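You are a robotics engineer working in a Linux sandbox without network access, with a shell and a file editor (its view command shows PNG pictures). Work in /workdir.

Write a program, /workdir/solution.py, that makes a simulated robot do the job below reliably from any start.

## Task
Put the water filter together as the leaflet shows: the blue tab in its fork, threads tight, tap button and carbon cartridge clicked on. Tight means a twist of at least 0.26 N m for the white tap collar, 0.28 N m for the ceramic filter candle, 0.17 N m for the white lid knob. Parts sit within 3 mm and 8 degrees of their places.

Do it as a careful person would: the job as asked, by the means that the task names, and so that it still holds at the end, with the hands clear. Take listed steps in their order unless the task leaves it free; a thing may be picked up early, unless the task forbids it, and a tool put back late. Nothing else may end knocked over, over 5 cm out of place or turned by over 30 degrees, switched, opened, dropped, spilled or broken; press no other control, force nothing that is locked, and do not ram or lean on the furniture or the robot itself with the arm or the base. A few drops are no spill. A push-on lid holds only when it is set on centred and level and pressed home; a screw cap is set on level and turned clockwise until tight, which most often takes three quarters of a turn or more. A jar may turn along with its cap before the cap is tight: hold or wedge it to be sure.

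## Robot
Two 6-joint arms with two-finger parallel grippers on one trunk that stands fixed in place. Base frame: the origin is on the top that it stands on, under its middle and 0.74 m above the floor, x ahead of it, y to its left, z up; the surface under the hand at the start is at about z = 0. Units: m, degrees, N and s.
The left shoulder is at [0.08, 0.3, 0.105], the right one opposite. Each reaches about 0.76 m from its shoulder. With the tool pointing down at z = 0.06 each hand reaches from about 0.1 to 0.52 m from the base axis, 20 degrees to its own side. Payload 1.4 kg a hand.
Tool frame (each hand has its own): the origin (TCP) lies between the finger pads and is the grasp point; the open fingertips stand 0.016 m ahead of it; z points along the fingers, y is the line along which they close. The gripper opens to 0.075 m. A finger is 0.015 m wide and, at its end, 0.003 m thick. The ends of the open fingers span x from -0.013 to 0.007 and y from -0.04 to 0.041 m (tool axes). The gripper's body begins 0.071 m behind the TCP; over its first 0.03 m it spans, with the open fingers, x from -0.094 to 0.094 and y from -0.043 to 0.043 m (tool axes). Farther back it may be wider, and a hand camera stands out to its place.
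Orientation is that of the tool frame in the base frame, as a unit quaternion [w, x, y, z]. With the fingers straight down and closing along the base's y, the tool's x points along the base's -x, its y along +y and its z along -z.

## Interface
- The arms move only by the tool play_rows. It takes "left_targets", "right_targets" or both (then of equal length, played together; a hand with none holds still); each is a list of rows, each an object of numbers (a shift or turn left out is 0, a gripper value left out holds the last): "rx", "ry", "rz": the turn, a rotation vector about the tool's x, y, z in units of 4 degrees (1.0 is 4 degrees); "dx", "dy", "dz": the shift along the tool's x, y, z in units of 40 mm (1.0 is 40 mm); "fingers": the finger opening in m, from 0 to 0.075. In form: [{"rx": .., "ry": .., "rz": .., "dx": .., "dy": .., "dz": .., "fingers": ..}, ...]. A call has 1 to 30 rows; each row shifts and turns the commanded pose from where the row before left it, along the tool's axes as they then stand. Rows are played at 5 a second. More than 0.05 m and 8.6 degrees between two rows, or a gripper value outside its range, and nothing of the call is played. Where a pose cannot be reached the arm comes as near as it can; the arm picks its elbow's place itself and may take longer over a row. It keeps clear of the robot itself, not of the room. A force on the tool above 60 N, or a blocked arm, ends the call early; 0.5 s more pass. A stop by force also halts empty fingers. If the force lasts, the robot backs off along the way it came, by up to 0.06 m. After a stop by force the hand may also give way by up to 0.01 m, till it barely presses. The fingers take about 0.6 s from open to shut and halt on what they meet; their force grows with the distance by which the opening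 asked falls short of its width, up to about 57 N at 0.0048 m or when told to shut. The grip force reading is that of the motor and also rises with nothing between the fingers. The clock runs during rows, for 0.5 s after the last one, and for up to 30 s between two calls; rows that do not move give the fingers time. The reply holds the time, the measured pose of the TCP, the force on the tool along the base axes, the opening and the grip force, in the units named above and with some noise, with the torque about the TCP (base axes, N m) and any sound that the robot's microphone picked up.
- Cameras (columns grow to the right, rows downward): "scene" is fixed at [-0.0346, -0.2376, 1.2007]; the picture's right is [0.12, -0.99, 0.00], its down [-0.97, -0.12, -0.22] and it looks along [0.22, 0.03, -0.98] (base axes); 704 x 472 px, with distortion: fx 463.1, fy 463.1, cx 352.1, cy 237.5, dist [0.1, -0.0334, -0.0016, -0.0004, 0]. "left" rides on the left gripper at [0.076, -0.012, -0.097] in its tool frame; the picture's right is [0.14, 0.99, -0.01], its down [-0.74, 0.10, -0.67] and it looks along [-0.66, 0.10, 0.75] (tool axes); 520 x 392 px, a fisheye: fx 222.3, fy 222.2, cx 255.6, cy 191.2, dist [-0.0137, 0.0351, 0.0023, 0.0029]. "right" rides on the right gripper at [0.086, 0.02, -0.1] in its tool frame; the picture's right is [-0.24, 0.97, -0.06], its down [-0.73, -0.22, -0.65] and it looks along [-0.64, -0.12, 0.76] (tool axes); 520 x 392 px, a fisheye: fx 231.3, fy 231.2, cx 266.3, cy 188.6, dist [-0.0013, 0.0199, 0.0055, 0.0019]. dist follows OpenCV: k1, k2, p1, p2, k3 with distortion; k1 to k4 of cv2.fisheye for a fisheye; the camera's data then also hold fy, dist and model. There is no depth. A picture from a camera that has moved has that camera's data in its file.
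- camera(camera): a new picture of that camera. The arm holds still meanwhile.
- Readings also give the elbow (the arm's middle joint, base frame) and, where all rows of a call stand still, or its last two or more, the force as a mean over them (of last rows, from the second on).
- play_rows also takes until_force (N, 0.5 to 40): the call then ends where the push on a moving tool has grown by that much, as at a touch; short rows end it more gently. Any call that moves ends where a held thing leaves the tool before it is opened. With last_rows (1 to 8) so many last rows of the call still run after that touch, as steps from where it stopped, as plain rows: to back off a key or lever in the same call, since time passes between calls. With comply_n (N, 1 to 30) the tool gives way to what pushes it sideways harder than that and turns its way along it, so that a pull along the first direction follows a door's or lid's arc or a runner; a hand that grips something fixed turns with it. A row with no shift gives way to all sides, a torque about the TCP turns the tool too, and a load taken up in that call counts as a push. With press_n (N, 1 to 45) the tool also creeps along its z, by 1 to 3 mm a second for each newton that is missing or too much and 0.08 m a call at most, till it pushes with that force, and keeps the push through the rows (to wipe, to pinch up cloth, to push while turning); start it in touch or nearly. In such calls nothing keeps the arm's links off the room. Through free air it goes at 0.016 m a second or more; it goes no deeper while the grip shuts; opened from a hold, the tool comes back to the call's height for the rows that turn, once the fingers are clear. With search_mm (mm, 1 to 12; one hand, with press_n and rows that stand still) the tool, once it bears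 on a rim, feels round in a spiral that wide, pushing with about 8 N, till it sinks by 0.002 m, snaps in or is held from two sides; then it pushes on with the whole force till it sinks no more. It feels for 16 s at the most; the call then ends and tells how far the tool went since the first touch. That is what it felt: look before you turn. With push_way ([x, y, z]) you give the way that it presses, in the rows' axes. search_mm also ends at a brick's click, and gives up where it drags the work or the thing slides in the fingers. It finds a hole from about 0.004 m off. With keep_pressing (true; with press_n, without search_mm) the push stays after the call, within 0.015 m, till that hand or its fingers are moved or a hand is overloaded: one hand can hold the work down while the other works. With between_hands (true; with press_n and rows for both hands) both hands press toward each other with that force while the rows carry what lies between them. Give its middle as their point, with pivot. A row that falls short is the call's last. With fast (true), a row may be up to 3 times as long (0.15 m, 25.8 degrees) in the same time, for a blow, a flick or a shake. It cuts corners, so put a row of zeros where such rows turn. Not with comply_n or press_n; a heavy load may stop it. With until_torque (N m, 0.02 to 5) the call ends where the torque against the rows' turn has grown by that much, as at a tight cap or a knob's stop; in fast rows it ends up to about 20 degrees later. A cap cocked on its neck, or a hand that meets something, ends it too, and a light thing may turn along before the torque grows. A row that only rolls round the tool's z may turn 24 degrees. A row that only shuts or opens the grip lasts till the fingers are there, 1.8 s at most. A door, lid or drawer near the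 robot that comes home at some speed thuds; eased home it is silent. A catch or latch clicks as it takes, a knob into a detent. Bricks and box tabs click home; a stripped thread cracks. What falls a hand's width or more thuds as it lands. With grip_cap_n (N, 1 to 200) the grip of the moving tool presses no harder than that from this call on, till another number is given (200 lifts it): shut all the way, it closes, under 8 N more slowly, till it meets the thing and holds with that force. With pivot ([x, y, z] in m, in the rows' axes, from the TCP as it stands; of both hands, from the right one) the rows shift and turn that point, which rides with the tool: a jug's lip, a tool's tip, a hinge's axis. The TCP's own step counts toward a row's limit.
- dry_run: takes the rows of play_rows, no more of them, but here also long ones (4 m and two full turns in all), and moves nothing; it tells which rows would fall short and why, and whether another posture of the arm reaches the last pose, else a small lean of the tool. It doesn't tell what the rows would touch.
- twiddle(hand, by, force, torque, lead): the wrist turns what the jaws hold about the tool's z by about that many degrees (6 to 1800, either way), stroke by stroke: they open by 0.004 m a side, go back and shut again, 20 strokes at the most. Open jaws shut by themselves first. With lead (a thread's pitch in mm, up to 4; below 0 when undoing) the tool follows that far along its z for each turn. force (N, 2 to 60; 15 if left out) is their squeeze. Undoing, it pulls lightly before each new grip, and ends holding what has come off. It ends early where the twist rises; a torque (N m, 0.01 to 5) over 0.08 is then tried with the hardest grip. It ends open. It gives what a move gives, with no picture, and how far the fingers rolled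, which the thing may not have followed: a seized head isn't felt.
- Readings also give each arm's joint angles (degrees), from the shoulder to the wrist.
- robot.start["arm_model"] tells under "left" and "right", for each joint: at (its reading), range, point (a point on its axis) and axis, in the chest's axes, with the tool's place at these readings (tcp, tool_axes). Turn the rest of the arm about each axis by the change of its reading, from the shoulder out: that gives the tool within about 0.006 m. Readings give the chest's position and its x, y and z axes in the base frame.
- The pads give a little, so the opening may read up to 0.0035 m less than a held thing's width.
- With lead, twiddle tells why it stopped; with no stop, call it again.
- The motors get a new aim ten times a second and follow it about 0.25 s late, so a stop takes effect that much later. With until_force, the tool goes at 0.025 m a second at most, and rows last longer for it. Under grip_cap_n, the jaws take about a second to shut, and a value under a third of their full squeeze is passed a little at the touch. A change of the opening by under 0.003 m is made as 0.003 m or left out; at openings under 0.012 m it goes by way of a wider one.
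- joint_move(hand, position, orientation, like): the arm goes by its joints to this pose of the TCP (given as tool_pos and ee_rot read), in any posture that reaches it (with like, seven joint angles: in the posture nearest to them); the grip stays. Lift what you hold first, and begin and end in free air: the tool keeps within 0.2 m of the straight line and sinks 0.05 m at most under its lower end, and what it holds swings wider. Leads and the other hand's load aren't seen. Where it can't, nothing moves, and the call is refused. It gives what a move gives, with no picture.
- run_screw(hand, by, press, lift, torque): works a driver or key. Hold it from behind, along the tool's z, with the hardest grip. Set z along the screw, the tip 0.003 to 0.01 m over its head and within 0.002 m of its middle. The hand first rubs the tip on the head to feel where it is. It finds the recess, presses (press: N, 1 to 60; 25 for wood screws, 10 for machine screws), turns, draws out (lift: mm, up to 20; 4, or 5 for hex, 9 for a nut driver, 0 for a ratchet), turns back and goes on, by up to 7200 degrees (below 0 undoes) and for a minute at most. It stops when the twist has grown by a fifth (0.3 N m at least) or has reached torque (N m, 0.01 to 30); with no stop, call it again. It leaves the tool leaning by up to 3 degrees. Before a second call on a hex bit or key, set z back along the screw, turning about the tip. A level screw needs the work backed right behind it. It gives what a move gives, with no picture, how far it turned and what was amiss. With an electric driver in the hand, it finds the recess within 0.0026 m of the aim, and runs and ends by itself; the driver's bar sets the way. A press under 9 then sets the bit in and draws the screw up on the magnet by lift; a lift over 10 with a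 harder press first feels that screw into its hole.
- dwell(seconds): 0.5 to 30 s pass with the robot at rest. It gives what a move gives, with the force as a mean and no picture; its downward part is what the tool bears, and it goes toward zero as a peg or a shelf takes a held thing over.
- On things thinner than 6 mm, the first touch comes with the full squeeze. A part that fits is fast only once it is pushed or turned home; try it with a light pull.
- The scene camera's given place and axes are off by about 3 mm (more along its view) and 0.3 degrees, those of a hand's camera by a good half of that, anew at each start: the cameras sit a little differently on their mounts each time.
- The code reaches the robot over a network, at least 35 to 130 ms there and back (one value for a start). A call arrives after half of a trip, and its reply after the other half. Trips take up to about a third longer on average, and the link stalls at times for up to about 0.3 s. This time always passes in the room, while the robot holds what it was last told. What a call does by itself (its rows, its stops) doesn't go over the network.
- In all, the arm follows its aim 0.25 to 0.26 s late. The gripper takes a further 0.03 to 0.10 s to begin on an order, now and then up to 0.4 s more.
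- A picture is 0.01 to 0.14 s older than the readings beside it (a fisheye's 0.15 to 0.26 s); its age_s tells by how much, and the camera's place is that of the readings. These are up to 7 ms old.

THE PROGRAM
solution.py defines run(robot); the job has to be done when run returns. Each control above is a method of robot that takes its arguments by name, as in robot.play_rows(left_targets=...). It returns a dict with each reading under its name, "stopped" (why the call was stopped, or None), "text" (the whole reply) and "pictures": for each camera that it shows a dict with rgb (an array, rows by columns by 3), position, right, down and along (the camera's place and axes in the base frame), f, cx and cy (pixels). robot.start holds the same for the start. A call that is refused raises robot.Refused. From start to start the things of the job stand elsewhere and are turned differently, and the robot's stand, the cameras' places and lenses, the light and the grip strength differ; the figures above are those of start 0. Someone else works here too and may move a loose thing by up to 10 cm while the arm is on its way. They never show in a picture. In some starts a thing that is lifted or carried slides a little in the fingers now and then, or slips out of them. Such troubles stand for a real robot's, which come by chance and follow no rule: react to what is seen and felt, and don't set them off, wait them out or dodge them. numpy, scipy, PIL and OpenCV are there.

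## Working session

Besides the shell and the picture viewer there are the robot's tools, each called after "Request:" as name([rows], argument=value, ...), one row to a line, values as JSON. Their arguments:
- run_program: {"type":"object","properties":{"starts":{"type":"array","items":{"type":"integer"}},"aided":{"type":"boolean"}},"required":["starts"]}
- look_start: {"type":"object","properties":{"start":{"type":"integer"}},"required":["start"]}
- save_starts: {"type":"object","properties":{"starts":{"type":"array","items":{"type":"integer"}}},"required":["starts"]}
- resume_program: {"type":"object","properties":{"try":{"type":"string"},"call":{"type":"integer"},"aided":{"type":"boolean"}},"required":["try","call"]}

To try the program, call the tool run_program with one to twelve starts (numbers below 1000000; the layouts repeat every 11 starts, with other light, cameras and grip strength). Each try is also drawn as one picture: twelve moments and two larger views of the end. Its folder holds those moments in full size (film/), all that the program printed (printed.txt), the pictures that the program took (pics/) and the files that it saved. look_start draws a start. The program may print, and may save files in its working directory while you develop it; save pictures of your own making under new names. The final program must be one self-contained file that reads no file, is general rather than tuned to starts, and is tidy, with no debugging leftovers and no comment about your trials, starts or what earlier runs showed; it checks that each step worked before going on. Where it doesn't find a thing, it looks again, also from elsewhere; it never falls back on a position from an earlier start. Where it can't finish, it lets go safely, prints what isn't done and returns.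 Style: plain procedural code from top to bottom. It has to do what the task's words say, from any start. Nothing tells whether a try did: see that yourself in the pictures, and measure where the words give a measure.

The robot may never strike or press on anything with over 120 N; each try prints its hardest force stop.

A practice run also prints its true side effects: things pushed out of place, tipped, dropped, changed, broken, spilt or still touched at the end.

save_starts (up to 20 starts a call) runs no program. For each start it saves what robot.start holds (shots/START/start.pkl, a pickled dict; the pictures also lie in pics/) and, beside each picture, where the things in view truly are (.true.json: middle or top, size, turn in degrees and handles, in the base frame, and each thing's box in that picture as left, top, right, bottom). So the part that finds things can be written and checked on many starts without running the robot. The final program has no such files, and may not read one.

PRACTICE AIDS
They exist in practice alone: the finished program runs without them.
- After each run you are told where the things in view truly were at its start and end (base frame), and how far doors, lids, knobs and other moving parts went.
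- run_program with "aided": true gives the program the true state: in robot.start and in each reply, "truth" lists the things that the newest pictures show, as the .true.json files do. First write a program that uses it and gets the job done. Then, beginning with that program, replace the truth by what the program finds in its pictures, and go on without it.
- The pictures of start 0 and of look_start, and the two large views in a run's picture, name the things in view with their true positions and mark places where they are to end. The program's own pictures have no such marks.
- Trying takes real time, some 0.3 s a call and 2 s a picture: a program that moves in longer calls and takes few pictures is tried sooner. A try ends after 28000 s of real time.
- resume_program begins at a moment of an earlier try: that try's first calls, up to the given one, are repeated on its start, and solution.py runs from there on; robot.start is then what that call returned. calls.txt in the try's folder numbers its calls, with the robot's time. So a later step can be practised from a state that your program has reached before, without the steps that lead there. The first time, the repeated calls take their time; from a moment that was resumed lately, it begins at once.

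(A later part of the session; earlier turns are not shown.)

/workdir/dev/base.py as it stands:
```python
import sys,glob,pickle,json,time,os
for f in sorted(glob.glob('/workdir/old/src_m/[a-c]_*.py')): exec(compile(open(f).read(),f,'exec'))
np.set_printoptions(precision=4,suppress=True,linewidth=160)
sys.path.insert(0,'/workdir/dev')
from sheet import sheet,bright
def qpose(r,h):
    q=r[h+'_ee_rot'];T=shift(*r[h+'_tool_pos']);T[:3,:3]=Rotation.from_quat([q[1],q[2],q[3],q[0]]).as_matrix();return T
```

Request:
run_program(starts=[7,1,2,4], aided=true)

```text
start 7: the program crashed; ended at 196 s after 98 calls; force stops 0; side effects: filter tank is still touched; picture: runs/029_start7/film.png
truly, at the start (base frame, m): filter base middle [0.366, 0.205, 0.061], turned -110.0 degrees; red tap seal middle [0.138, 0.043, 0.0], turned -23.0 degrees; tap spindle middle [0.492, 0.26, 0.028], turned 59.0 degrees; mineral stone cartridge middle [0.135, 0.426, 0.017], turned -68.0 degrees; candle deck middle [0.456, -0.036, 0.02], turned -99.0 degrees; black rubber washer middle [0.228, 0.446, 0.0], turned 98.0 degrees; blue mesh sleeve middle [0.394, 0.592, 0.032], turned 59.0 degrees; black rubber washer middle [0.457, -0.215, 0.0], turned 81.0 degrees; blue mesh sleeve middle [0.267, -0.164, 0.032], turned -127.0 degrees; black rubber washer middle [0.336, 0.021, 0.0], turned -161.0 degrees; blue mesh sleeve middle [0.189, -0.253, 0.032], turned -16.0 degrees; clear upper tank middle [0.491, 0.39, 0.055], turned -95.0 degrees; blue filter lid middle [0.689, 0.572, 0.021], turned -67.0 degrees; white tap collar middle [0.308, 0.3, 0.008], turned -58.0 degrees; blue tap button middle [0.167, 0.339, 0.007], turned 124.0 degrees; black carbon cartridge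 middle [0.259, 0.62, 0.012], turned -8.0 degrees
truly, at the end (base frame, m): filter base middle [0.366, 0.203, 0.061], turned -110.0 degrees; red tap seal middle [0.138, 0.043, 0.0], turned -23.0 degrees; tap spindle middle [0.492, 0.26, 0.028], turned 59.0 degrees; mineral stone cartridge middle [0.135, 0.426, 0.017], turned -68.0 degrees; candle deck middle [0.389, 0.191, 0.13], turned -110.0 degrees; black rubber washer middle [0.228, 0.446, 0.0], turned 98.0 degrees; blue mesh sleeve middle [0.394, 0.592, 0.032], turned 59.0 degrees; black rubber washer middle [0.457, -0.215, 0.0], turned 81.0 degrees; blue mesh sleeve middle [0.267, -0.164, 0.032], turned -127.0 degrees; blue mesh sleeve middle [0.189, -0.253, 0.032], turned -16.0 degrees; clear upper tank middle [0.397, 0.203, 0.294], turned -116.0 degrees; blue filter lid middle [0.689, 0.572, 0.021], turned -67.0 degrees; white tap collar middle [0.308, 0.3, 0.008], turned -58.0 degrees; blue tap button middle [0.167, 0.339, 0.007], turned 124.0 degrees; black carbon cartridge middle [0.259, 0.62, 0.012], turned -8.0 degrees; ceramic filter candle middle [0.248, -0.053, 0.016], turned -7.0 degrees
 go_above tank[461. -60.  -0.] plan(left w180 t56 -50>80 sFalse m34) -> True
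[75|153] grip left tank 57 0 -> None F[ 0.2 -0.   0.6] T[-0.03, 0.03, 0.03] o3.0 z109.8
[79|158] check_hold view -> fit(0.42 v1.9) slid [-2.  -1.5 -0.8 -0.3 -0.   0.9]
[81|160] check_hold view -> fit(0.43 v1.9) slid [-1.9 -1.5 -0.8 -0.3 -0.   0.8]
[83|162] check_hold view -> fit(0.44 v1.9) slid [-2.  -1.5 -1.  -0.3  0.   0.8]
[85|163] check_hold view -> fit(0.42 v2.0) slid [-1.9 -1.6 -0.9 -0.3 -0.1  0.8]
[85|163] align plan(left w180 t56 -50>80 sFalse m34) [  0.    0.  125.2] 108.9 -> [346.8 135.2 232.3] off [  0.1  -0.1 109.1] lean 0.3
[86|171] press left 4 30 -> 80.5 F[ 1.4 -0.8  0.9] T[-0.04, 0.05, -0.05] o3.0 z260.5
[87|175] press left 4 17 -> 20.7 F[ 0.2 -0.8  3. ] T[0.21, 0.29, 0.09] o3.0 z239.8
[88|176] press left 4 6 -> -0.2 F[-0.7 -0.2  4.6] T[0.23, 0.33, 0.1] o3.0 z240.0
[88|176] lower left [346.8 135.2 232.3] -> 7.7 F[-0.7 -0.2  4.6] T[0.23, 0.33, 0.1] o3.0 z240.0
[89|179]   rub [ 3.8 -0.9 -0.4] F[-1.2  0.7  5.3] T[0.26, 0.37, 0.12] o3.0 z239.7
[90|182]   rub [ 5.2 -1.4 -0.1] F[-2.1 -0.7  6. ] T[0.4, 0.5, 0.12] o3.0 z239.9
[91|185]   rub [ 7.4 -2.6  0.1] F[-2.8 -1.2  6.6] T[0.48, 0.58, 0.2] o3.0 z240.1
[92|188]   rub [ 8.6 -3.   0.2] F[-2.5 -0.7  7.5] T[0.61, 0.67, 0.24] o3.0 z240.2
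[93|191]   rub [ 9.2 -3.5  0.1] F[-3.4 -1.5  7.5] T[0.53, 0.68, 0.22] o3.0 z240.1
[94|191]   rub [11.1 -5.4 -0.5] F[-2.6  0.5  4.9] T[0.38, 0.52, 0.07] o3.0 z239.6
[94|191] feel_round left -> False F[-2.6  0.5  4.9] T[0.38, 0.52, 0.07] o3.0 z239.6
tank: the filter's base is not where it was seen
real 229 cpu 42 {'play_rows': [29, 37, 84], 'camera': [25, 15, 0], 'play_rows+load': [24, 46, 56], 'play_rows+press+load': [20, 74, 56]}
Traceback (most recent call last):
  File "solution.py", line 1756, in run
    try: experiment(Spy(robot))
         ~~~~~~~~~~^^^^^^^^^^^^
  File "solution.py", line 1788, in experiment
    steps(16,19)
    ~~~~~^^^^^^^
  File "solution.py", line 1761, in steps
    P('=== STEP',i,STEPS[i]);do_step(*STEPS[i]);P(base_truth(),truth(STEPS[i][0]));keep(f's{i+1}.pkl')
                             ~~~~~~~^^^^^^^^^^^
  File "solution.py", line 1667, in do_step
    raise Trouble(f"the {kind} could not be fitted")
<run_path>.Trouble: the tank could not be fitted

start 1: the program crashed; ended at 274 s after 159 calls; force stops 0; side effects: filter deck is still touched; picture: runs/029_start1/film.png
truly, at the start (base frame, m): filter base middle [0.375, -0.085, 0.055], turned -92.0 degrees; red tap seal middle [0.402, -0.522, -0.007], turned -153.0 degrees; tap spindle middle [0.152, 0.049, 0.021], turned 112.0 degrees; mineral stone cartridge middle [0.315, 0.079, 0.011], turned -59.0 degrees; candle deck middle [0.494, 0.333, 0.013], turned -74.0 degrees; black rubber washer middle [0.318, -0.426, -0.007], turned -156.0 degrees; blue mesh sleeve middle [0.539, 0.001, 0.025], turned -160.0 degrees; black rubber washer middle [0.121, 0.121, -0.007], turned 76.0 degrees; blue mesh sleeve middle [0.228, -0.465, 0.025], turned 158.0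 degrees; black rubber washer middle [0.189, -0.243, -0.007], turned 2.0 degrees; blue mesh sleeve middle [0.496, -0.498, 0.025], turned 3.0 degrees; clear upper tank middle [0.477, 0.133, 0.049], turned -70.0 degrees; blue filter lid middle [0.481, -0.332, 0.014], turned -141.0 degrees; white tap collar middle [0.118, 0.215, 0.001], turned 51.0 degrees; blue tap button middle [0.26, 0.262, 0.0], turned -105.0 degrees; black carbon cartridge middle [0.263, 0.35, 0.005], turned 139.0 degrees
truly, at the end (base frame, m): filter base middle [0.375, -0.085, 0.055], turned -92.0 degrees; red tap seal middle [0.402, -0.522, -0.007], turned -153.0 degrees; tap spindle middle [0.152, 0.049, 0.021], turned 112.0 degrees; mineral stone cartridge middle [0.315, 0.079, 0.011], turned -59.0 degrees; candle deck middle [0.4, -0.092, 0.151], turned -95.0 degrees; black rubber washer middle [0.318, -0.426, -0.007], turned -156.0 degrees; blue mesh sleeve middle [0.539, 0.001, 0.025], turned -160.0 degrees; black rubber washer middle [0.121, 0.121, -0.007], turned 76.0 degrees; blue mesh sleeve middle [0.228, -0.465, 0.025], turned 158.0 degrees; black rubber washer middle [0.189, -0.243, -0.007], turned 2.0 degrees; blue mesh sleeve middle [0.496, -0.498, 0.025], turned 3.0 degrees; clear upper tank middle [0.477, 0.133, 0.049], turned -70.0 degrees; blue filter lid middle [0.481, -0.332, 0.014], turned -141.0 degrees; white tap collar middle [0.118, 0.215, 0.001], turned 51.0 degrees; black carbon cartridge middle [0.263, 0.35, 0.005], turned 139.0 degrees; ceramic filter candle middle [0.539, -0.126, 0.009], turned 68.0 degrees
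left w0 t32 60>60 sFalse m33) [  0.    0.  112.9] 20.4 -> [394.2 -80.9 148.3] off [ 0.5  0.6 22.6] lean 0.1
[133|243] press left 4 14 -> 16.8 F[ 2.3 -2.5  3.2] T[-0.21, -0.15, 0.02] o15.6 z154.0
[134|245] press left 4 5 -> 0.0 F[-0.3  0.   4. ] T[-0.09, -0.05, 0.0] o15.6 z154.0
[134|245] lower left [394.2 -80.9 148.3] -> 5.8 F[-0.3  0.   4. ] T[-0.09, -0.05, 0.0] o15.6 z154.0
[135|247]   rub [ 0.7  0.6 -2.2] F[-3.5  1.7  9.2] T[-0.38, -0.36, 0.06] o15.6 z151.8
[136|248]   rub [ 0.   0.2 -1.8] F[-2.2  2.   6.6] T[-0.32, -0.23, 0.06] o15.6 z152.2
[136|248] feel_round left -> True F[-2.2  2.   6.6] T[-0.32, -0.23, 0.06] o15.6 z152.2
[137|250] press left 4 4 -> -0.3 F[-2.7  2.3  3.9] T[-0.18, -0.18, 0.03] o15.6 z152.5
[137|250] lower left [394.2 -80.9 148.3] -> 4.3 F[-2.7  2.3  3.9] T[-0.18, -0.18, 0.03] o15.6 z152.5
[145|258] check_hold view -> fit(0.59 v1.5) slid [ 0.3  0.2 -1.7  0.9 -0.6 -0.2]
[147|259] check_hold view -> fit(0.58 v1.5) slid [ 0.3  0.2 -1.6  1.  -0.5 -0.2]
[149|261] check_hold view -> fit(0.59 v1.4) slid [ 0.3  0.1 -1.6  0.9 -0.5 -0.1]
[151|262] check_hold view -> fit(0.58 v1.5) slid [ 0.3  0.1 -1.6  1.  -0.5 -0.2]
[152|264] align plan(left w0 t32 60>60 sFalse m33) [  0.    0.  112.9] 20.4 -> [394.4 -80.4 148.3] off [ 0.3  0.3 20.4] lean 0.3
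[153|267] press left 4 13 -> 15.1 F[ 2.  -2.6  3.1] T[-0.11, -0.1, -0.01] o15.6 z153.5
[154|268] press left 4 5 -> 0.5 F[-1.5  0.8  3.6] T[-0.1, -0.08, 0.0] o15.6 z153.1
[154|268] lower left [394.4 -80.4 148.3] -> 4.8 F[-1.5  0.8  3.6] T[-0.1, -0.08, 0.0] o15.6 z153.1
deck: the deck does not go into its place
real 285 cpu 46 {'play_rows': [21, 31, 70], 'camera': [32, 21, 0], 'play_rows+load': [42, 57, 78], 'play_rows+press+load': [64, 114, 126]}
Traceback (most recent call last):
  File "solution.py", line 1756, in run
    try: experiment(Spy(robot))
         ~~~~~~~~~~^^^^^^^^^^^^
  File "solution.py", line 1786, in experiment
    steps(6,7)
    ~~~~~^^^^^
  File "solution.py", line 1761, in steps
    P('=== STEP',i,STEPS[i]);do_step(*STEPS[i]);P(base_truth(),truth(STEPS[i][0]));keep(f's{i+1}.pkl')
                             ~~~~~~~^^^^^^^^^^^
  File "solution.py", line 1667, in do_step
    raise Trouble(f"the {kind} could not be fitted")
<run_path>.Trouble: the deck could not be fitted

start 2: the program crashed; ended at 265 s after 151 calls; force stops 0; side effects: filter candle2 is still touched; picture: runs/029_start2/film.png
truly, at the start (base frame, m): filter base middle [0.363, 0.059, 0.055], turned -97.0 degrees; red tap seal middle [0.322, -0.067, -0.001], turned -79.0 degrees; tap spindle middle [0.164, 0.047, 0.024], turned 4.0 degrees; mineral stone cartridge middle [0.503, 0.117, 0.015], turned -28.0 degrees; candle deck middle [0.465, -0.134, 0.017], turned -71.0 degrees; black rubber washer middle [0.287, -0.167, -0.001], turned 15.0 degrees; blue mesh sleeve middle [0.109, 0.188, 0.028], turned 135.0 degrees; black rubber washer middle [0.173, -0.008, -0.001], turned -139.0 degrees; blue mesh sleeve middle [0.278, -0.311, 0.028], turned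 27.0 degrees; black rubber washer middle [0.255, -0.23, -0.001], turned -100.0 degrees; blue mesh sleeve middle [0.101, -0.067, 0.028], turned 83.0 degrees; clear upper tank middle [0.425, 0.285, 0.049], turned -77.0 degrees; blue filter lid middle [0.645, 0.426, 0.018], turned -172.0 degrees; white tap collar middle [0.092, 0.417, 0.006], turned 143.0 degrees; blue tap button middle [0.23, 0.219, 0.005], turned -95.0 degrees; black carbon cartridge middle [0.389, 0.541, 0.01], turned -3.0 degrees
truly, at the end (base frame, m): filter base middle [0.345, 0.101, 0.055], turned -89.0 degrees; red tap seal middle [0.322, -0.067, -0.001], turned -79.0 degrees; tap spindle middle [0.164, 0.047, 0.024], turned 4.0 degrees; mineral stone cartridge middle [0.503, 0.117, 0.015], turned -28.0 degrees; candle deck middle [0.366, 0.097, 0.12], turned -89.0 degrees; black rubber washer middle [0.331, 0.087, 0.119], turned 46.0 degrees; blue mesh sleeve middle [0.109, 0.188, 0.028], turned 135.0 degrees; black rubber washer middle [0.365, 0.149, 0.12], turned -80.0 degrees; black rubber washer middle [0.401, 0.088, 0.12], turned -59.0 degrees; blue mesh sleeve middle [0.101, -0.067, 0.028], turned 83.0 degrees; clear upper tank middle [0.425, 0.285, 0.049], turned -77.0 degrees; blue filter lid middle [0.645, 0.426, 0.018], turned -172.0 degrees; white tap collar middle [0.092, 0.417, 0.006], turned 143.0 degrees; blue tap button middle [0.23, 0.219, 0.005], turned -95.0 degrees; black carbon cartridge middle [0.389, 0.541, 0.01], turned -3.0 degrees; ceramic filter candle middle [0.551, -0.01, 0.014], turned 162.0 degrees
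s far as the arm can: row 1 (row 1: the arm can't take that pose from this posture; short by 0.001 m and 8.0 degrees)
[151|265] twist right candle [402.9  88.9 122.8] 110.0 -> False F[ 4.1 -0.1  1.2] T[-0.04, 0.18, 0.02] o24.4 znan
  r = _umath_linalg.det(a, signature=signature)
real 379 cpu 42 {'play_rows': [63, 145, 170], 'camera': [45, 29, 0], 'play_rows+load': [26, 46, 48], 'play_rows+press+load': [9, 50, 27], 'play_rows+press': [8, 55, 20]}
Traceback (most recent call last):
  File "solution.py", line 1756, in run
    try: experiment(Spy(robot))
         ~~~~~~~~~~^^^^^^^^^^^^
  File "solution.py", line 1787, in experiment
    if START!=7: steps(7,16)
                 ~~~~~^^^^^^
  File "solution.py", line 1761, in steps
    P('=== STEP',i,STEPS[i]);do_step(*STEPS[i]);P(base_truth(),truth(STEPS[i][0]));keep(f's{i+1}.pkl')
                             ~~~~~~~^^^^^^^^^^^
  File "solution.py", line 1664, in do_step
    return fasten(kind, seat, *hand)
  File "solution.py", line 1606, in fasten
    arm = screw(kind, seat) if kind in TWISTS else push_home(kind, seat)
          ~~~~~^^^^^^^^^^^^
  File "solution.py", line 1555, in screw
    back = offset_of(grasp(turn, tilt) @ inv(true_tool(arm)))[5]
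           ~~~~~~~~~^^^^^^^^^^^^^^^^^^^^^^^^^^^^^^^^^^^^^^^^^
  File "solution.py", line 50, in offset_of
    return np.r_[pose[:3, 3], Rotation.from_matrix(pose[:3, :3]).as_rotvec(degrees=True)]
                              ~~~~~~~~~~~~~~~~~~~~^^^^^^^^^^^^^^
  File "scipy/spatial/transform/_rotation.pyx", line 1159, in scipy.spatial.transform._rotation.Rotation.from_matrix
numpy.linalg.LinAlgError: SVD did not converge

start 4: the program crashed; ended at 326 s after 177 calls; force stops 0; side effects: filter candle1 is still touched; picture: runs/029_start4/film.png
truly, at the start (base frame, m): filter base middle [0.347, 0.131, 0.055], turned -91.0 degrees; red tap seal middle [0.23, 0.504, -0.004], turned 157.0 degrees; tap spindle middle [0.261, 0.635, 0.023], turned -12.0 degrees; mineral stone cartridge middle [0.386, 0.461, 0.013], turned 180.0 degrees; candle deck middle [0.445, -0.06, 0.015], turned -18.0 degrees; black rubber washer middle [0.121, -0.127, -0.004], turned -165.0 degrees; blue mesh sleeve middle [0.159, 0.54, 0.027], turned 58.0 degrees; black rubber washer middle [0.188, 0.046, -0.004], turned 137.0 degrees; blue mesh sleeve middle [0.239, -0.233, 0.027], turned -94.0 degrees; black rubber washer middle [0.352, -0.317, -0.004], turned -153.0 degrees; blue mesh sleeve middle [0.628, -0.153, 0.027], turned -40.0 degrees; clear upper tank middle [0.484, 0.375, 0.049], turned -87.0 degrees; blue filter lid middle [0.441, 0.624, 0.016], turned -83.0 degrees; white tap collar middle [0.361, 0.4, 0.003], turned 71.0 degrees; blue tap button middle [0.232, 0.315, 0.002], turned 1.0 degrees; black carbon cartridge middle [0.343, 0.344, 0.008], turned 21.0 degrees
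truly, at the end (base frame, m): filter base middle [0.347, 0.131, 0.055], turned -91.0 degrees; tap spindle middle [0.261, 0.635, 0.023], turned -12.0 degrees; mineral stone cartridge middle [0.386, 0.461, 0.013], turned 180.0 degrees; candle deck middle [0.37, 0.127, 0.124], turned -91.0 degrees; black rubber washer middle [0.407, 0.118, 0.124], turned -121.0 degrees; blue mesh sleeve middle [0.159, 0.54, 0.027], turned 58.0 degrees; black rubber washer middle [0.372, 0.182, 0.124], turned -176.0 degrees; blue mesh sleeve middle [0.239, -0.233, 0.027], turned -94.0 degrees; black rubber washer middle [0.333, 0.118, 0.124], turned -100.0 degrees; blue mesh sleeve middle [0.628, -0.153, 0.027], turned -40.0 degrees; clear upper tank middle [0.484, 0.375, 0.049], turned -87.0 degrees; blue filter lid middle [0.441, 0.624, 0.016], turned -83.0 degrees; white tap collar middle [0.361, 0.4, 0.003], turned 71.0 degrees; blue tap button middle [0.232, 0.315, 0.002], turned 1.0 degrees; black carbon cartridge middle [0.343, 0.344, 0.008], turned 21.0 degrees; ceramic filter candle middle [0.516, 0.197, 0.012], turned -2.0 degrees
4.8
[151|266]   rub [ 4.5  1.9 -0.4] F[-1.  -1.2  6.3] T[-0.01, 0.16, 0.01] o35.4 z194.7
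[152|269]   rub [ 6.8  1.6 -0.6] F[ 1.1 -3.1  7.3] T[0.02, 0.12, -0.03] o35.4 z194.5
[153|272]   rub [ 8.9 -0.4 -3.5] F[ 2.3 -0.1  1.8] T[0.07, -0.12, 0.04] o35.4 z191.6
[154|273]   rub [ 9.3 -1.  -8.2] F[ 0.9  3.3 -2.6] T[0.02, -0.17, 0.06] o35.4 z186.9
[154|273] feel_round left -> True F[ 0.9  3.3 -2.6] T[0.02, -0.17, 0.06] o35.4 z186.9
[155|274] press left 4 5 -> 3.4 F[ 0.8 -0.9  3.7] T[0.05, -0.06, 0.01] o35.4 z183.5
[156|276] press left 4 4 -> -0.0 F[-0.2 -0.7  5.5] T[-0.01, -0.01, -0.01] o35.4 z183.5
[156|276] lower left [409.  117.2 182.1] -> 1.3 F[-0.2 -0.7  5.5] T[-0.01, -0.01, -0.01] o35.4 z183.5
[157|279] twist left candle [411.  118.4 127.8] 110.0 -> False F[2.1 0.4 7.8] T[0.18, -0.05, 0.07] o35.4 z181.9
[158|279]   >> heard: thud | heard=thud
[159|282] KEPT p4.pkl
[159|282] best_hand fn [20. 24. 28. 32. 36. 40. 44. 48. 52. 56. 60. 64. 68.] (0 20) 41.1 True -> (left 56.0 120.0 110.0)
[161|288]   part 0.07 [-1.  -0.7  4.1 -5.9 -3.6] base [372.6 139.5  -3.9] -91.0 [([370.0, 127.0, 124.0], -91.0)]
candle: the fingers missed the candle
[169|304] survey (candle) -> None missing []
[169|304] next_carry candle [409.5 117.3 127.7] -> (candle[442. -71.  14.] plan(right w0 t62 0>-160 s110.0 m27) None)
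[174|320] go_above candle[439. -67.  14.] plan(right w0 t62 0>-160 s110.0 m27) -> True
[176|324] grip right candle 40 0 -> None F[-0.9 -0.3  0. ] T[0.0, -0.04, -0.01] o35.4 z17.1
candle: no free way for the right arm
real 392 cpu 51 {'play_rows': [59, 83, 177], 'camera': [46, 28, 0], 'play_rows+load': [37, 63, 68], 'play_rows+press+load': [32, 162, 76], 'play_rows+press': [3, 2, 5]}
Traceback (most recent call last):
  File "solution.py", line 1756, in run
    try: experiment(Spy(robot))
         ~~~~~~~~~~^^^^^^^^^^^^
  File "solution.py", line 1787, in experiment
    if START!=7: steps(7,16)
                 ~~~~~^^^^^^
  File "solution.py", line 1761, in steps
    P('=== STEP',i,STEPS[i]);do_step(*STEPS[i]);P(base_truth(),truth(STEPS[i][0]));keep(f's{i+1}.pkl')
                             ~~~~~~~^^^^^^^^^^^
  File "solution.py", line 1667, in do_step
    raise Trouble(f"the {kind} could not be fitted")
<run_path>.Trouble: the candle could not be fitted
```

```bash
cd /workdir; grep -av check_hold runs/029_start1/printed.txt | cut -c1-150 | head -40; echo; grep -av check_hold runs/029_start4/printed.txt | cut -c1-150 | sed -n '/STEP 6/,/STEP 7/p;/STEP 10/,/KEPT p4/p'
```

```text
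[5|10] survey {'lid': (1, 0.4, 0.45, [(86.8, (view) -> None missing []
[5|10] === STEP 6 ('deck', 0)
[5|10] next_carry deck [399.1 -80.1 110.4] -> (deck[489. 343.   0.] plan(left w0 t32 60>60 sFalse m34) None)
[16|50] calibrate left -> None base est [400.1 -78.4  -2.2] -92.1 size 0.985 true [375. -85.  55.] tilt 0 yaw -92.0 [-0.009, 0.12]
[18|55] go_above deck[490. 345.  -4.] plan(left w0 t32 60>60 sFalse m34) -> True
[20|59] grip left deck 57 0 -> None F[-2.  -0.3  0.4] T[0.02, -0.06, -0.01] o15.6 z34.1
[27|67] align plan(left w0 t32 60>60 sFalse m34) [  0.    0.  112.9] 20.4 -> [397.8 -78.4 146. ] off [ 0.2 -0.  19.5] lean 0.2
[28|71] press left 4 12 -> 13.2 F[ 1.3 -2.2  3.1] T[-0.15, -0.19, -0.01] o15.6 z152.3
[29|73] press left 4 6 -> 0.5 F[-0.1 -1.1  5.3] T[-0.19, -0.26, 0.02] o15.6 z151.8
[29|73] lower left [397.8 -78.4 146. ] -> 5.8 F[-0.1 -1.1  5.3] T[-0.19, -0.26, 0.02] o15.6 z151.8
[30|75]   rub [ 0.7  0.3 -1. ] F[-5.8  4.4  3.2] T[-0.19, -0.28, 0.05] o15.6 z150.8
[31|78]   rub [ 0.5  0.2 -1.4] F[-5.8  3.4  4.5] T[-0.14, -0.39, 0.09] o15.6 z150.4
[32|81]   rub [ 0.8  0.2 -1.8] F[-5.   1.9  9.2] T[-0.19, -0.55, 0.06] o15.6 z150.0
[33|82]   rub [-0.1  0.  -1.1] F[-1.   0.7  6.9] T[-0.21, -0.31, 0.0] o15.6 z150.7
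[33|82] feel_round left -> True F[-1.   0.7  6.9] T[-0.21, -0.31, 0.0] o15.6 z150.7
[34|83] press left 4 5 -> 0.3 F[-2.6  1.8  6.5] T[-0.3, -0.34, 0.04] o15.6 z150.4
[34|83] lower left [397.8 -78.4 146. ] -> 4.4 F[-2.6  1.8  6.5] T[-0.3, -0.34, 0.04] o15.6 z150.4
[45|94] align plan(left w0 t32 60>60 sFalse m34) [  0.    0.  112.9] 20.4 -> [396.4 -79.7 145.9] off [-0.3 -0.2 18.7] lean 0.3
[46|98] press left 4 12 -> 13.3 F[ 2.3 -2.4  3.2] T[-0.24, -0.06, -0.04] o15.6 z151.3
[47|99] press left 4 5 -> 0.6 F[-0.2 -0.   4.8] T[-0.19, -0.16, -0.02] o15.6 z150.7
[47|99] lower left [396.4 -79.7 145.9] -> 4.8 F[-0.2 -0.   4.8] T[-0.19, -0.16, -0.02] o15.6 z150.7
[48|102]   rub [ 1.   0.  -0.6] F[-2.9  1.3  8.5] T[-0.24, -0.33, 0.13] o15.6 z150.1
[49|105]   rub [ 1.  -0.7 -0.9] F[-5.5  2.7  8.1] T[-0.21, -0.4, 0.15] o15.6 z149.8
[50|107]   rub [ 1.  -1.2 -1.3] F[-6.4  1.4 10.7] T[-0.18, -0.52, 0.14] o15.6 z149.4
[51|110]   rub [ 1.1 -1.1 -0.9] F[-5.  -0.9 10.7] T[-0.09, -0.57, 0.04] o15.6 z149.8
[52|113]   rub [ 2.6 -1.8 -0.4] F[-3.9 -1.7 10.3] T[0.06, -0.59, 0.14] o15.6 z150.3
[53|114]   rub [ 1.6 -2.5 -0.7] F[-1.8  0.2  7.8] T[-0.14, -0.26, 0.02] o15.6 z150.1
[53|114] feel_round left -> False F[-1.8  0.2  7.8] T[-0.14, -0.26, 0.02] o15.6 z150.1
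[63|123] align plan(left w0 t32 60>60 sFalse m34) [  0.    0.  112.9] 20.4 -> [396.2 -79.9 145.9] off [-0.2 -0.3 22.6] lean 0.1
[64|127] press left 4 14 -> 17.4 F[ 1.7 -1.9  3.3] T[-0.26, -0.16, 0.05] o15.6 z151.2
[65|129] press left 4 5 -> 0.4 F[-0.  -0.   4.6] T[-0.24, -0.15, -0.04] o15.6 z150.8
[65|129] lower left [396.2 -79.9 145.9] -> 4.9 F[-0.  -0.   4.6] T[-0.24, -0.15, -0.04] o15.6 z150.8
[66|132]   rub [ 1.2  1.  -1.3] F[-4.   2.9  8.9] T[-0.44, -0.31, 0.11] o15.6 z149.5
[67|134]   rub [ 1.3  0.7 -1.4] F[-4.5  1.4  9.6] T[-0.36, -0.37, 0.06] o15.6 z149.4
[68|137]   rub [ 1.3  0.5 -1.3] F[-4.9  0.4  9. ] T[-0.27, -0.44, 0.06] o15.6 z149.4
[69|140]   rub [ 0.9 -0.2 -1. ] F[-5.3  0.8 10.4] T[-0.16, -0.54, 0.04] o15.6 z149.8
[70|143]   rub [ 1.1 -0.5 -0.6] F[-4.7  0.2 12. ] T[-0.23, -0.54, 0.06] o15.6 z150.1
[71|144]   rub [-0.2 -1.5 -0.3] F[-0.4 -1.1  7.9] T[-0.14, -0.36, -0.02] o15.6 z150.5
[71|144] feel_round left -> False F[-0.4 -1.1  7.9] T[-0.14, -0.36, -0.02] o15.6 z150.5
deck: the deck does not go into its place

[5|10] === STEP 6 ('deck', 0)
[5|10] next_carry deck [374.  135.1 107.1] -> (deck[436. -59.   0.] plan(left w0 t28 20>20 sFalse m32) None)
[16|51] calibrate left -> None base est [373.9 137.8  -2.2] -90.9 size 0.955 true [347. 131.  55.] tilt 0 yaw -91.0 [-0.007, 0.117]
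[18|54] go_above deck[436. -56.  -2.] plan(left w0 t28 20>20 sFalse m32) -> True
[23|61] grip left deck 57 0 -> None F[ 1.8 -1.4  1.8] T[-0.09, -0.01, -0.04] o15.4 z35.4
[32|72] align plan(left w0 t28 20>20 sFalse m32) [  0.    0.  112.9] 19.9 -> [372.7 138.4 142.5] off [ 0.5 -0.  20.9] lean 0.1
[33|75] press left 4 13 -> 14.2 F[ 1.3 -0.  -1.2] T[-0.12, -0.02, -0.04] o15.4 z149.3
[34|77] press left 4 6 -> 2.7 F[0.6 1.5 2.2] T[-0.23, -0.18, 0.01] o15.4 z146.6
[35|79] press left 4 5 -> 0.1 F[0.5 1.2 2. ] T[-0.13, -0.1, 0.02] o15.4 z146.5
[35|79] lower left [372.7 138.4 142.5] -> 4.0 F[0.5 1.2 2. ] T[-0.13, -0.1, 0.02] o15.4 z146.5
[49|93] align plan(left w0 t28 20>20 sFalse m32) [  0.    0.  112.9] 19.9 -> [372.1 137.9 142.2] off [-0.7  0.7 19.2] lean 0.3
[50|96] press left 4 12 -> 18.7 F[ 2.5 -0.7 -1.6] T[-0.08, -0.01, 0.01] o15.4 z142.6
[50|96] lower left [372.1 137.9 142.2] -> 0.4 F[ 2.5 -0.7 -1.6] T[-0.08, -0.01, 0.01] o15.4 z142.6
[53|98] seat_check left deck [  0.    0.  112.9] -> [-0.3 -0.1  1.   0.1 -0.2 -0.2]
[53|98] base est [371.8 138.6  -1.5] -90.9 size 0.949 true [347. 131.  55.] tilt 0 yaw -91.0 [-0.007, 0.117] [(array([371., 126., 124.]), 0, -90.0, [0
[53|98] KEPT s7.pkl
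[53|98] === STEP 7 ('washer', 0)
[129|221] === STEP 10 ('candle', 0)
[129|221] next_carry candle [409.2 117.9 128. ] -> (candle[159. 225.  14.] plan(left w0 t62 0>120 s110.0 m31) None)
[132|232] go_above candle[159. 227.  14.] plan(left w0 t62 0>120 s110.0 m31) -> True
[136|239] grip left candle 40 0 -> None F[-0.2  0.3 -0. ] T[0.0, -0.02, 0.0] o35.4 z16.8
[146|252] align plan(left w0 t62 0>120 s110.0 m31) [ 22.6  39.1 138. ] 18.0 -> [409.  117.2 182.1] off [-0.4 -0.5 18. ] lean 0.2
[147|255] press left 4 12 -> 4.8 F[ 0.4 -1.5  3.8] T[0.04, -0.05, 0.01] o35.4 z195.4
[148|258] press left 4 9 -> 0.3 F[-0.4 -0.8  5.2] T[0.05, 0.04, -0.03] o35.4 z195.1
[148|258] lower left [409.  117.2 182.1] -> 12.9 F[-0.4 -0.8  5.2] T[0.05, 0.04, -0.03] o35.4 z195.1
[149|260]   rub [ 3.   1.3 -0.4] F[ 0.1 -1.8  6.6] T[0.05, 0.13, -0.01] o35.4 z194.7
[150|263]   rub [ 4.   1.8 -0.3] F[-0.6 -1.2  6.7] T[0.01, 0.11, 0.01] o35.4 z194.8
[151|266]   rub [ 4.5  1.9 -0.4] F[-1.  -1.2  6.3] T[-0.01, 0.16, 0.01] o35.4 z194.7
[152|269]   rub [ 6.8  1.6 -0.6] F[ 1.1 -3.1  7.3] T[0.02, 0.12, -0.03] o35.4 z194.5
[153|272]   rub [ 8.9 -0.4 -3.5] F[ 2.3 -0.1  1.8] T[0.07, -0.12, 0.04] o35.4 z191.6
[154|273]   rub [ 9.3 -1.  -8.2] F[ 0.9  3.3 -2.6] T[0.02, -0.17, 0.06] o35.4 z186.9
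[154|273] feel_round left -> True F[ 0.9  3.3 -2.6] T[0.02, -0.17, 0.06] o35.4 z186.9
[155|274] press left 4 5 -> 3.4 F[ 0.8 -0.9  3.7] T[0.05, -0.06, 0.01] o35.4 z183.5
[156|276] press left 4 4 -> -0.0 F[-0.2 -0.7  5.5] T[-0.01, -0.01, -0.01] o35.4 z183.5
[156|276] lower left [409.  117.2 182.1] -> 1.3 F[-0.2 -0.7  5.5] T[-0.01, -0.01, -0.01] o35.4 z183.5
[157|279] twist left candle [411.  118.4 127.8] 110.0 -> False F[2.1 0.4 7.8] T[0.18, -0.05, 0.07] o35.4 z181.9
[158|279]   >> heard: thud | heard=thud
[159|282] KEPT p4.pkl
```

```bash
cd /workdir && grep -av check_hold runs/029_start2/printed.txt | cut -c1-190 | sed -n '/STEP 6/,/STEP 7/p;/STEP 10/,/real/p'
```

```text
[5|11] === STEP 6 ('deck', 0)
[5|11] next_carry deck [390.3  64.3 100.9] -> (deck[ 467. -121.    0.] plan(left w0 t32 40>40 sFalse m33) None)
[16|50] calibrate left -> None base est [369.  101.4  -1.9] -96.7 size 0.902 true [336. 110.  55.] tilt 0 yaw -96.0 [-0.003, 0.113]
[20|55] go_above deck[ 471. -131.   -1.] plan(left w0 t32 40>40 sFalse m33) -> True
[25|62] grip left deck 57 0 -> None F[ 1.8 -2.3  3.1] T[-0.2, 0.22, -0.03] o14.1 z34.1
[32|70] align plan(left w0 t32 40>40 sFalse m33) [  0.    0.  112.9] 19.1 -> [366.5 106.2 136. ] off [ 0.4 -0.3 19.9] lean 0.0
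[33|74] press left 4 12 -> 17.3 F[-1.2  0.6  1.4] T[-0.16, -0.23, 0.0] o14.3 z138.7
[34|75] press left 4 4 -> 0.1 F[-2.5  1.8  3.9] T[-0.15, -0.22, 0.01] o14.3 z138.6
[34|75] lower left [366.5 106.2 136. ] -> 2.5 F[-2.5  1.8  3.9] T[-0.15, -0.22, 0.01] o14.3 z138.6
[38|79] seat_check left deck [  0.    0.  112.9] -> [ 3.4 -1.7 -0.4  0.4 -0.3  2. ]
[38|79] base est [364.7 103.7   0.4] -94.2 size 0.894 true [335. 108.  55.] tilt 0 yaw -95.0 [-0.003, 0.113] [(array([358., 101., 119.]), 0, -94.0, [0.099, 0.139])]
[38|79] KEPT s7.pkl
[38|79] === STEP 7 ('washer', 0)
[112|185] === STEP 10 ('candle', 0)
[112|185] next_carry candle [393.8  87.8 122.2] -> (candle[ 338. -250.   15.] plan(right w0 t66 -12>-150 s120.0 m31) None)
[116|191] go_above candle[ 334. -255.   16.] plan(right w0 t66 -12>-150 s120.0 m31) -> True
[120|197] grip right candle 40 0 -> None F[-0.2  0.1  0.1] T[0.06, 0.0, 0.0] o32.9 z22.2
[125|204] align plan(right w0 t66 -12>-150 s120.0 m31) [ 22.6  39.1 138. ] 17.3 -> [396.3  82.2 176.6] off [ 0.1  0.4 14.4] lean 1.1
[126|207] press right 4 10 -> 9.9 F[2.9 1.1 3. ] T[-0.23, -0.01, 0.01] o32.9 z181.1
[127|208] press right 4 5 -> 0.2 F[3.2 0.8 4.9] T[-0.23, 0.03, 0.03] o32.9 z180.9
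[127|208] lower right [396.3  82.2 176.6] -> 4.3 F[3.2 0.8 4.9] T[-0.23, 0.03, 0.03] o32.9 z180.9
[128|213] twist right candle [394.   88.1 122.8] 120.0 -> False F[-1.6 -2.7  5.1] T[-0.31, -0.21, 0.07] o32.8 z181.4
[131|217] KEPT p4.pkl
[131|217] best_hand fn [20. 24. 28. 32. 36. 40. 44. 48. 52. 56. 60. 64. 68.] (0 20) 39.4 True -> (right 60.0 -160.0 110.0)
[133|223]   part 0.55 [ 0.5 -0.9  7.1 -0.7  0.9] base [367.  109.9  -0.8] -92.4 [([362.0, 102.0, 119.0], -92.0)]
[135|230] twist right candle [401.2  88.2 122.9] 110.0 -> False F[-1.6 -4.2  5.9] T[-0.22, 0.07, 0.04] o24.4 z214.5
[137|234]   part 0.68 [-0.9  1.1  5.  -0.1 -2.6] base [367.7 109.9  -0.9] -91.4 [([366.0, 100.0, 119.0], -89.0)]
[139|240] twist right candle [402.3  88.7 122.9] 110.0 -> False F[-1.  -2.1  6.6] T[-0.47, 0.03, 0.06] o24.2 z212.8
[141|242]   part 0.7 [-0.5  0.4  3.7 -0.2 -3.1] base [367.3 109.4  -1. ] -90.8 [([366.0, 99.0, 119.0], -89.0)]
[143|249] twist right candle [402.1  88.7 122.8] 110.0 -> False F[ 0.7 -2.4  6. ] T[-0.43, 0.02, 0.04] o24.4 z211.5
[145|252]   part 0.67 [-0.4  0.6  3.2 -0.2 -2.5] base [367.3 109.4  -1.1] -90.3 [([366.0, 99.0, 119.0], -89.0)]
[147|258] twist right candle [402.4  88.9 122.8] 110.0 -> False F[-1.1 -2.5  7.2] T[-0.39, 0.1, 0.06] o24.4 z211.0
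[149|261]   part 0.67 [-0.5  0.4  2.4 -0.4 -1.9] base [367.7 109.   -1.1] -89.8 [([367.0, 98.0, 119.0], -89.0)]
[151|264]   >> right hand out of reach, approached as far as the arm can: row 1 (row 1: the arm can't take that pose from this posture; short by 0.001 m and 8.0 degrees)
[151|265] twist right candle [402.9  88.9 122.8] 110.0 -> False F[ 4.1 -0.1  1.2] T[-0.04, 0.18, 0.02] o24.4 znan
numpy/linalg/_linalg.py:2431: RuntimeWarning: invalid value encountered in det
  r = _umath_linalg.det(a, signature=signature)
real 379 cpu 42 {'play_rows': [63, 145, 170], 'camera': [45, 29, 0], 'play_rows+load': [26, 46, 48], 'play_rows+press+load': [9, 50, 27], 'play_rows+press': [8, 55, 20]}
```

```bash
cd /workdir && ls runs/029_start4 runs/029_start1 runs/029_start7 runs/029_start2 | tr '\n' ' '; grep -a check_hold runs/029_start4/printed.txt | cut -c1-150 | tail -5; ls runs/029_start4/pics | tail -20 | tr '\n' ' '
```

```text
runs/029_start1: calls.txt film film.png fits00.jpg fits01.jpg fits02.jpg pics printed.txt solution.py  runs/029_start2: calls.txt film film.png fits00.jpg fits01.jpg fits02.jpg fits03.jpg p4.pkl pics printed.txt s10.pkl s7.pkl s8.pkl s9.pkl solution.py  runs/029_start4: calls.txt film film.png fits00.jpg fits01.jpg fits02.jpg fits03.jpg p4.pkl pics printed.txt s10.pkl s7.pkl s8.pkl s9.pkl solution.py  runs/029_start7: calls.txt film film.png fits00.jpg fits01.jpg fits02.jpg pics printed.txt s7.pkl solution.py [116|196] check_hold view -> fit(0.54 v0.8) slid [-0.2  0.1 -0.9  0.2  0.6 -0. ]
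[139|246] check_hold view -> fit(0.48 v1.2) slid [-0.4 -0.5  1.3 -0.5  0.1  0. ]
[141|247] check_hold view -> fit(0.45 v1.2) slid [ 0.3 -0.   1.3  0.1 -0.5  0. ]
[143|249] check_hold view -> fit(0.49 v1.4) slid [ 1.2  0.1  1.5  0.1 -1.4 -0. ]
[145|250] check_hold view -> fit(0.42 v1.5) slid [ 1.5  0.2  1.6  0.1 -1.6 -0. ]
154_right.json 154_right.png 158_left.json 158_left.png 166_left.json 166_left.png 168_left.json 168_left.png 170_left.json 170_left.png 172_left.json 172_left.png 191_left.json 191_left.png 200_scene.json 200_scene.png 203_right.json 203_right.png 206_right.json 206_right.png 
```

View /workdir/runs/029_start1/fits00.jpg

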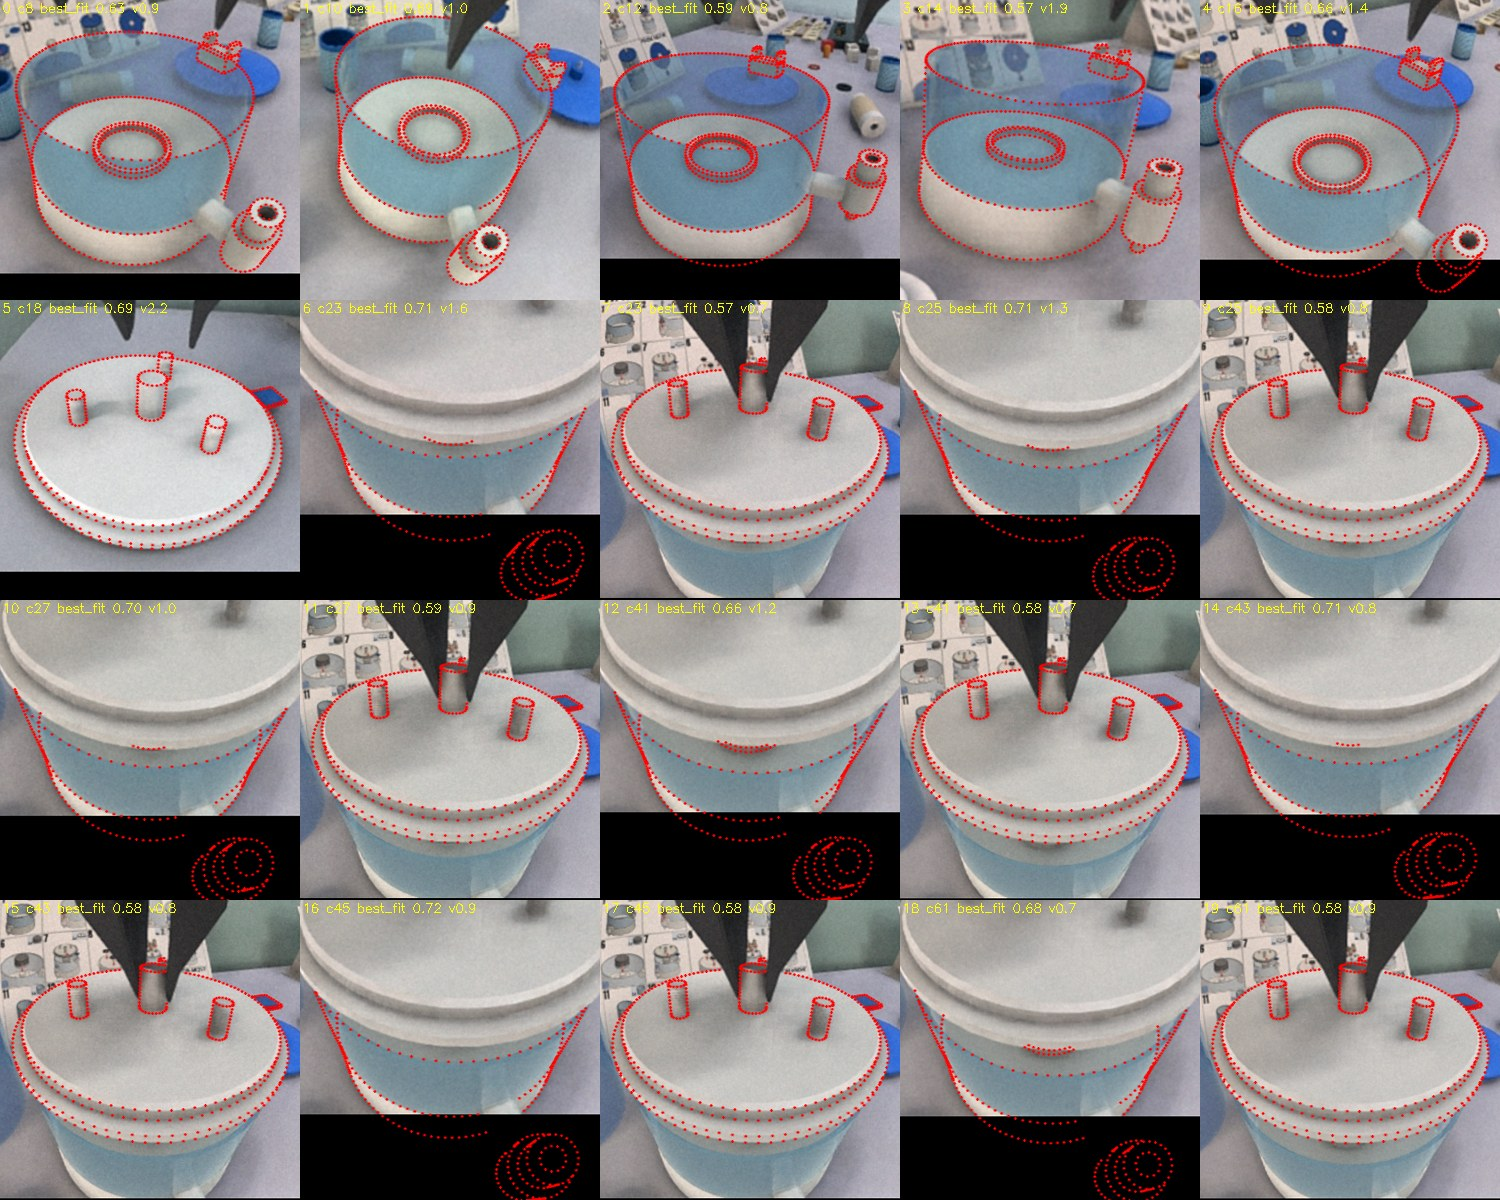

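```bash
cd /workdir && ls runs/029_start1/pics | grep png | head -12 | tr '\n' ' '; python3 - <<'E'
import cv2,numpy as np,glob
fs=sorted(glob.glob('/workdir/runs/029_start1/pics/*_left.png'))
a=cv2.imread(fs[2])[::-1,::-1];b=cv2.imread(fs[4])[::-1,::-1];c=cv2.imread(fs[9])[::-1,::-1]
up=lambda im,z:cv2.resize(im,None,fx=z,fy=z,interpolation=cv2.INTER_CUBIC)
W=np.vstack([np.hstack([up(a[140:390,130:380],3),up(b[120:370,130:380],3)]),up(c[200:392,60:435],4)])
cv2.imwrite('/tmp/z.png',W)
E
cat dev/lib.py | head -60; wc -l dev/ba.py dev/bundle.py
```

```text
000_left.png 000_right.png 000_scene.png 006_scene.png 011_left.png 013_left.png 016_left.png 018_left.png 020_left.png 023_left.png 029_left.png 031_left.png import sys,glob,pickle,json,time,os
for f in sorted(glob.glob('/workdir/src/[a-y]_*.py')): exec(compile(open(f).read(),f,'exec'))
np.set_printoptions(precision=2,suppress=True,linewidth=170)
sys.path.insert(0,'/workdir/dev')
from sheet import sheet,bright
def crop(v,items,size=380,margin=10,whole=False):
    px=[project(v,P,e[0],e[1])[0] for P,e in items];al=np.concatenate(px);al=al[sample(v.valid,al[None])[0]>0] if len(al) else al
    if len(al)<3 or whole: al=np.array([[0,0],v.valid.shape[::-1]])
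    c=(al.max(0)+al.min(0))/2;r=(al.max(0)-al.min(0)).max()/2+margin;z=size/2/r
    M=np.array([[-z,0,z*c[0]+size/2],[0,-z,z*c[1]+size/2]]) if v.model=='fisheye' else np.array([[z,0,-z*c[0]+size/2],[0,z,-z*c[1]+size/2]])
    im=cv2.warpAffine(np.clip(v.rgb*190,0,255).astype(np.uint8),M,(size,size),flags=cv2.INTER_CUBIC)
    for p,col in zip(px,[(255,0,0),(0,255,0),(255,255,0),(0,255,255)]*9):
        for u in p@M[:,:2].T+M[:,2]: cv2.circle(im,tuple(np.round(u*8).astype(int).tolist()),8,col,-1,cv2.LINE_AA,3)
    return im
  62 dev/ba.py
  29 dev/bundle.py
  91 total
```

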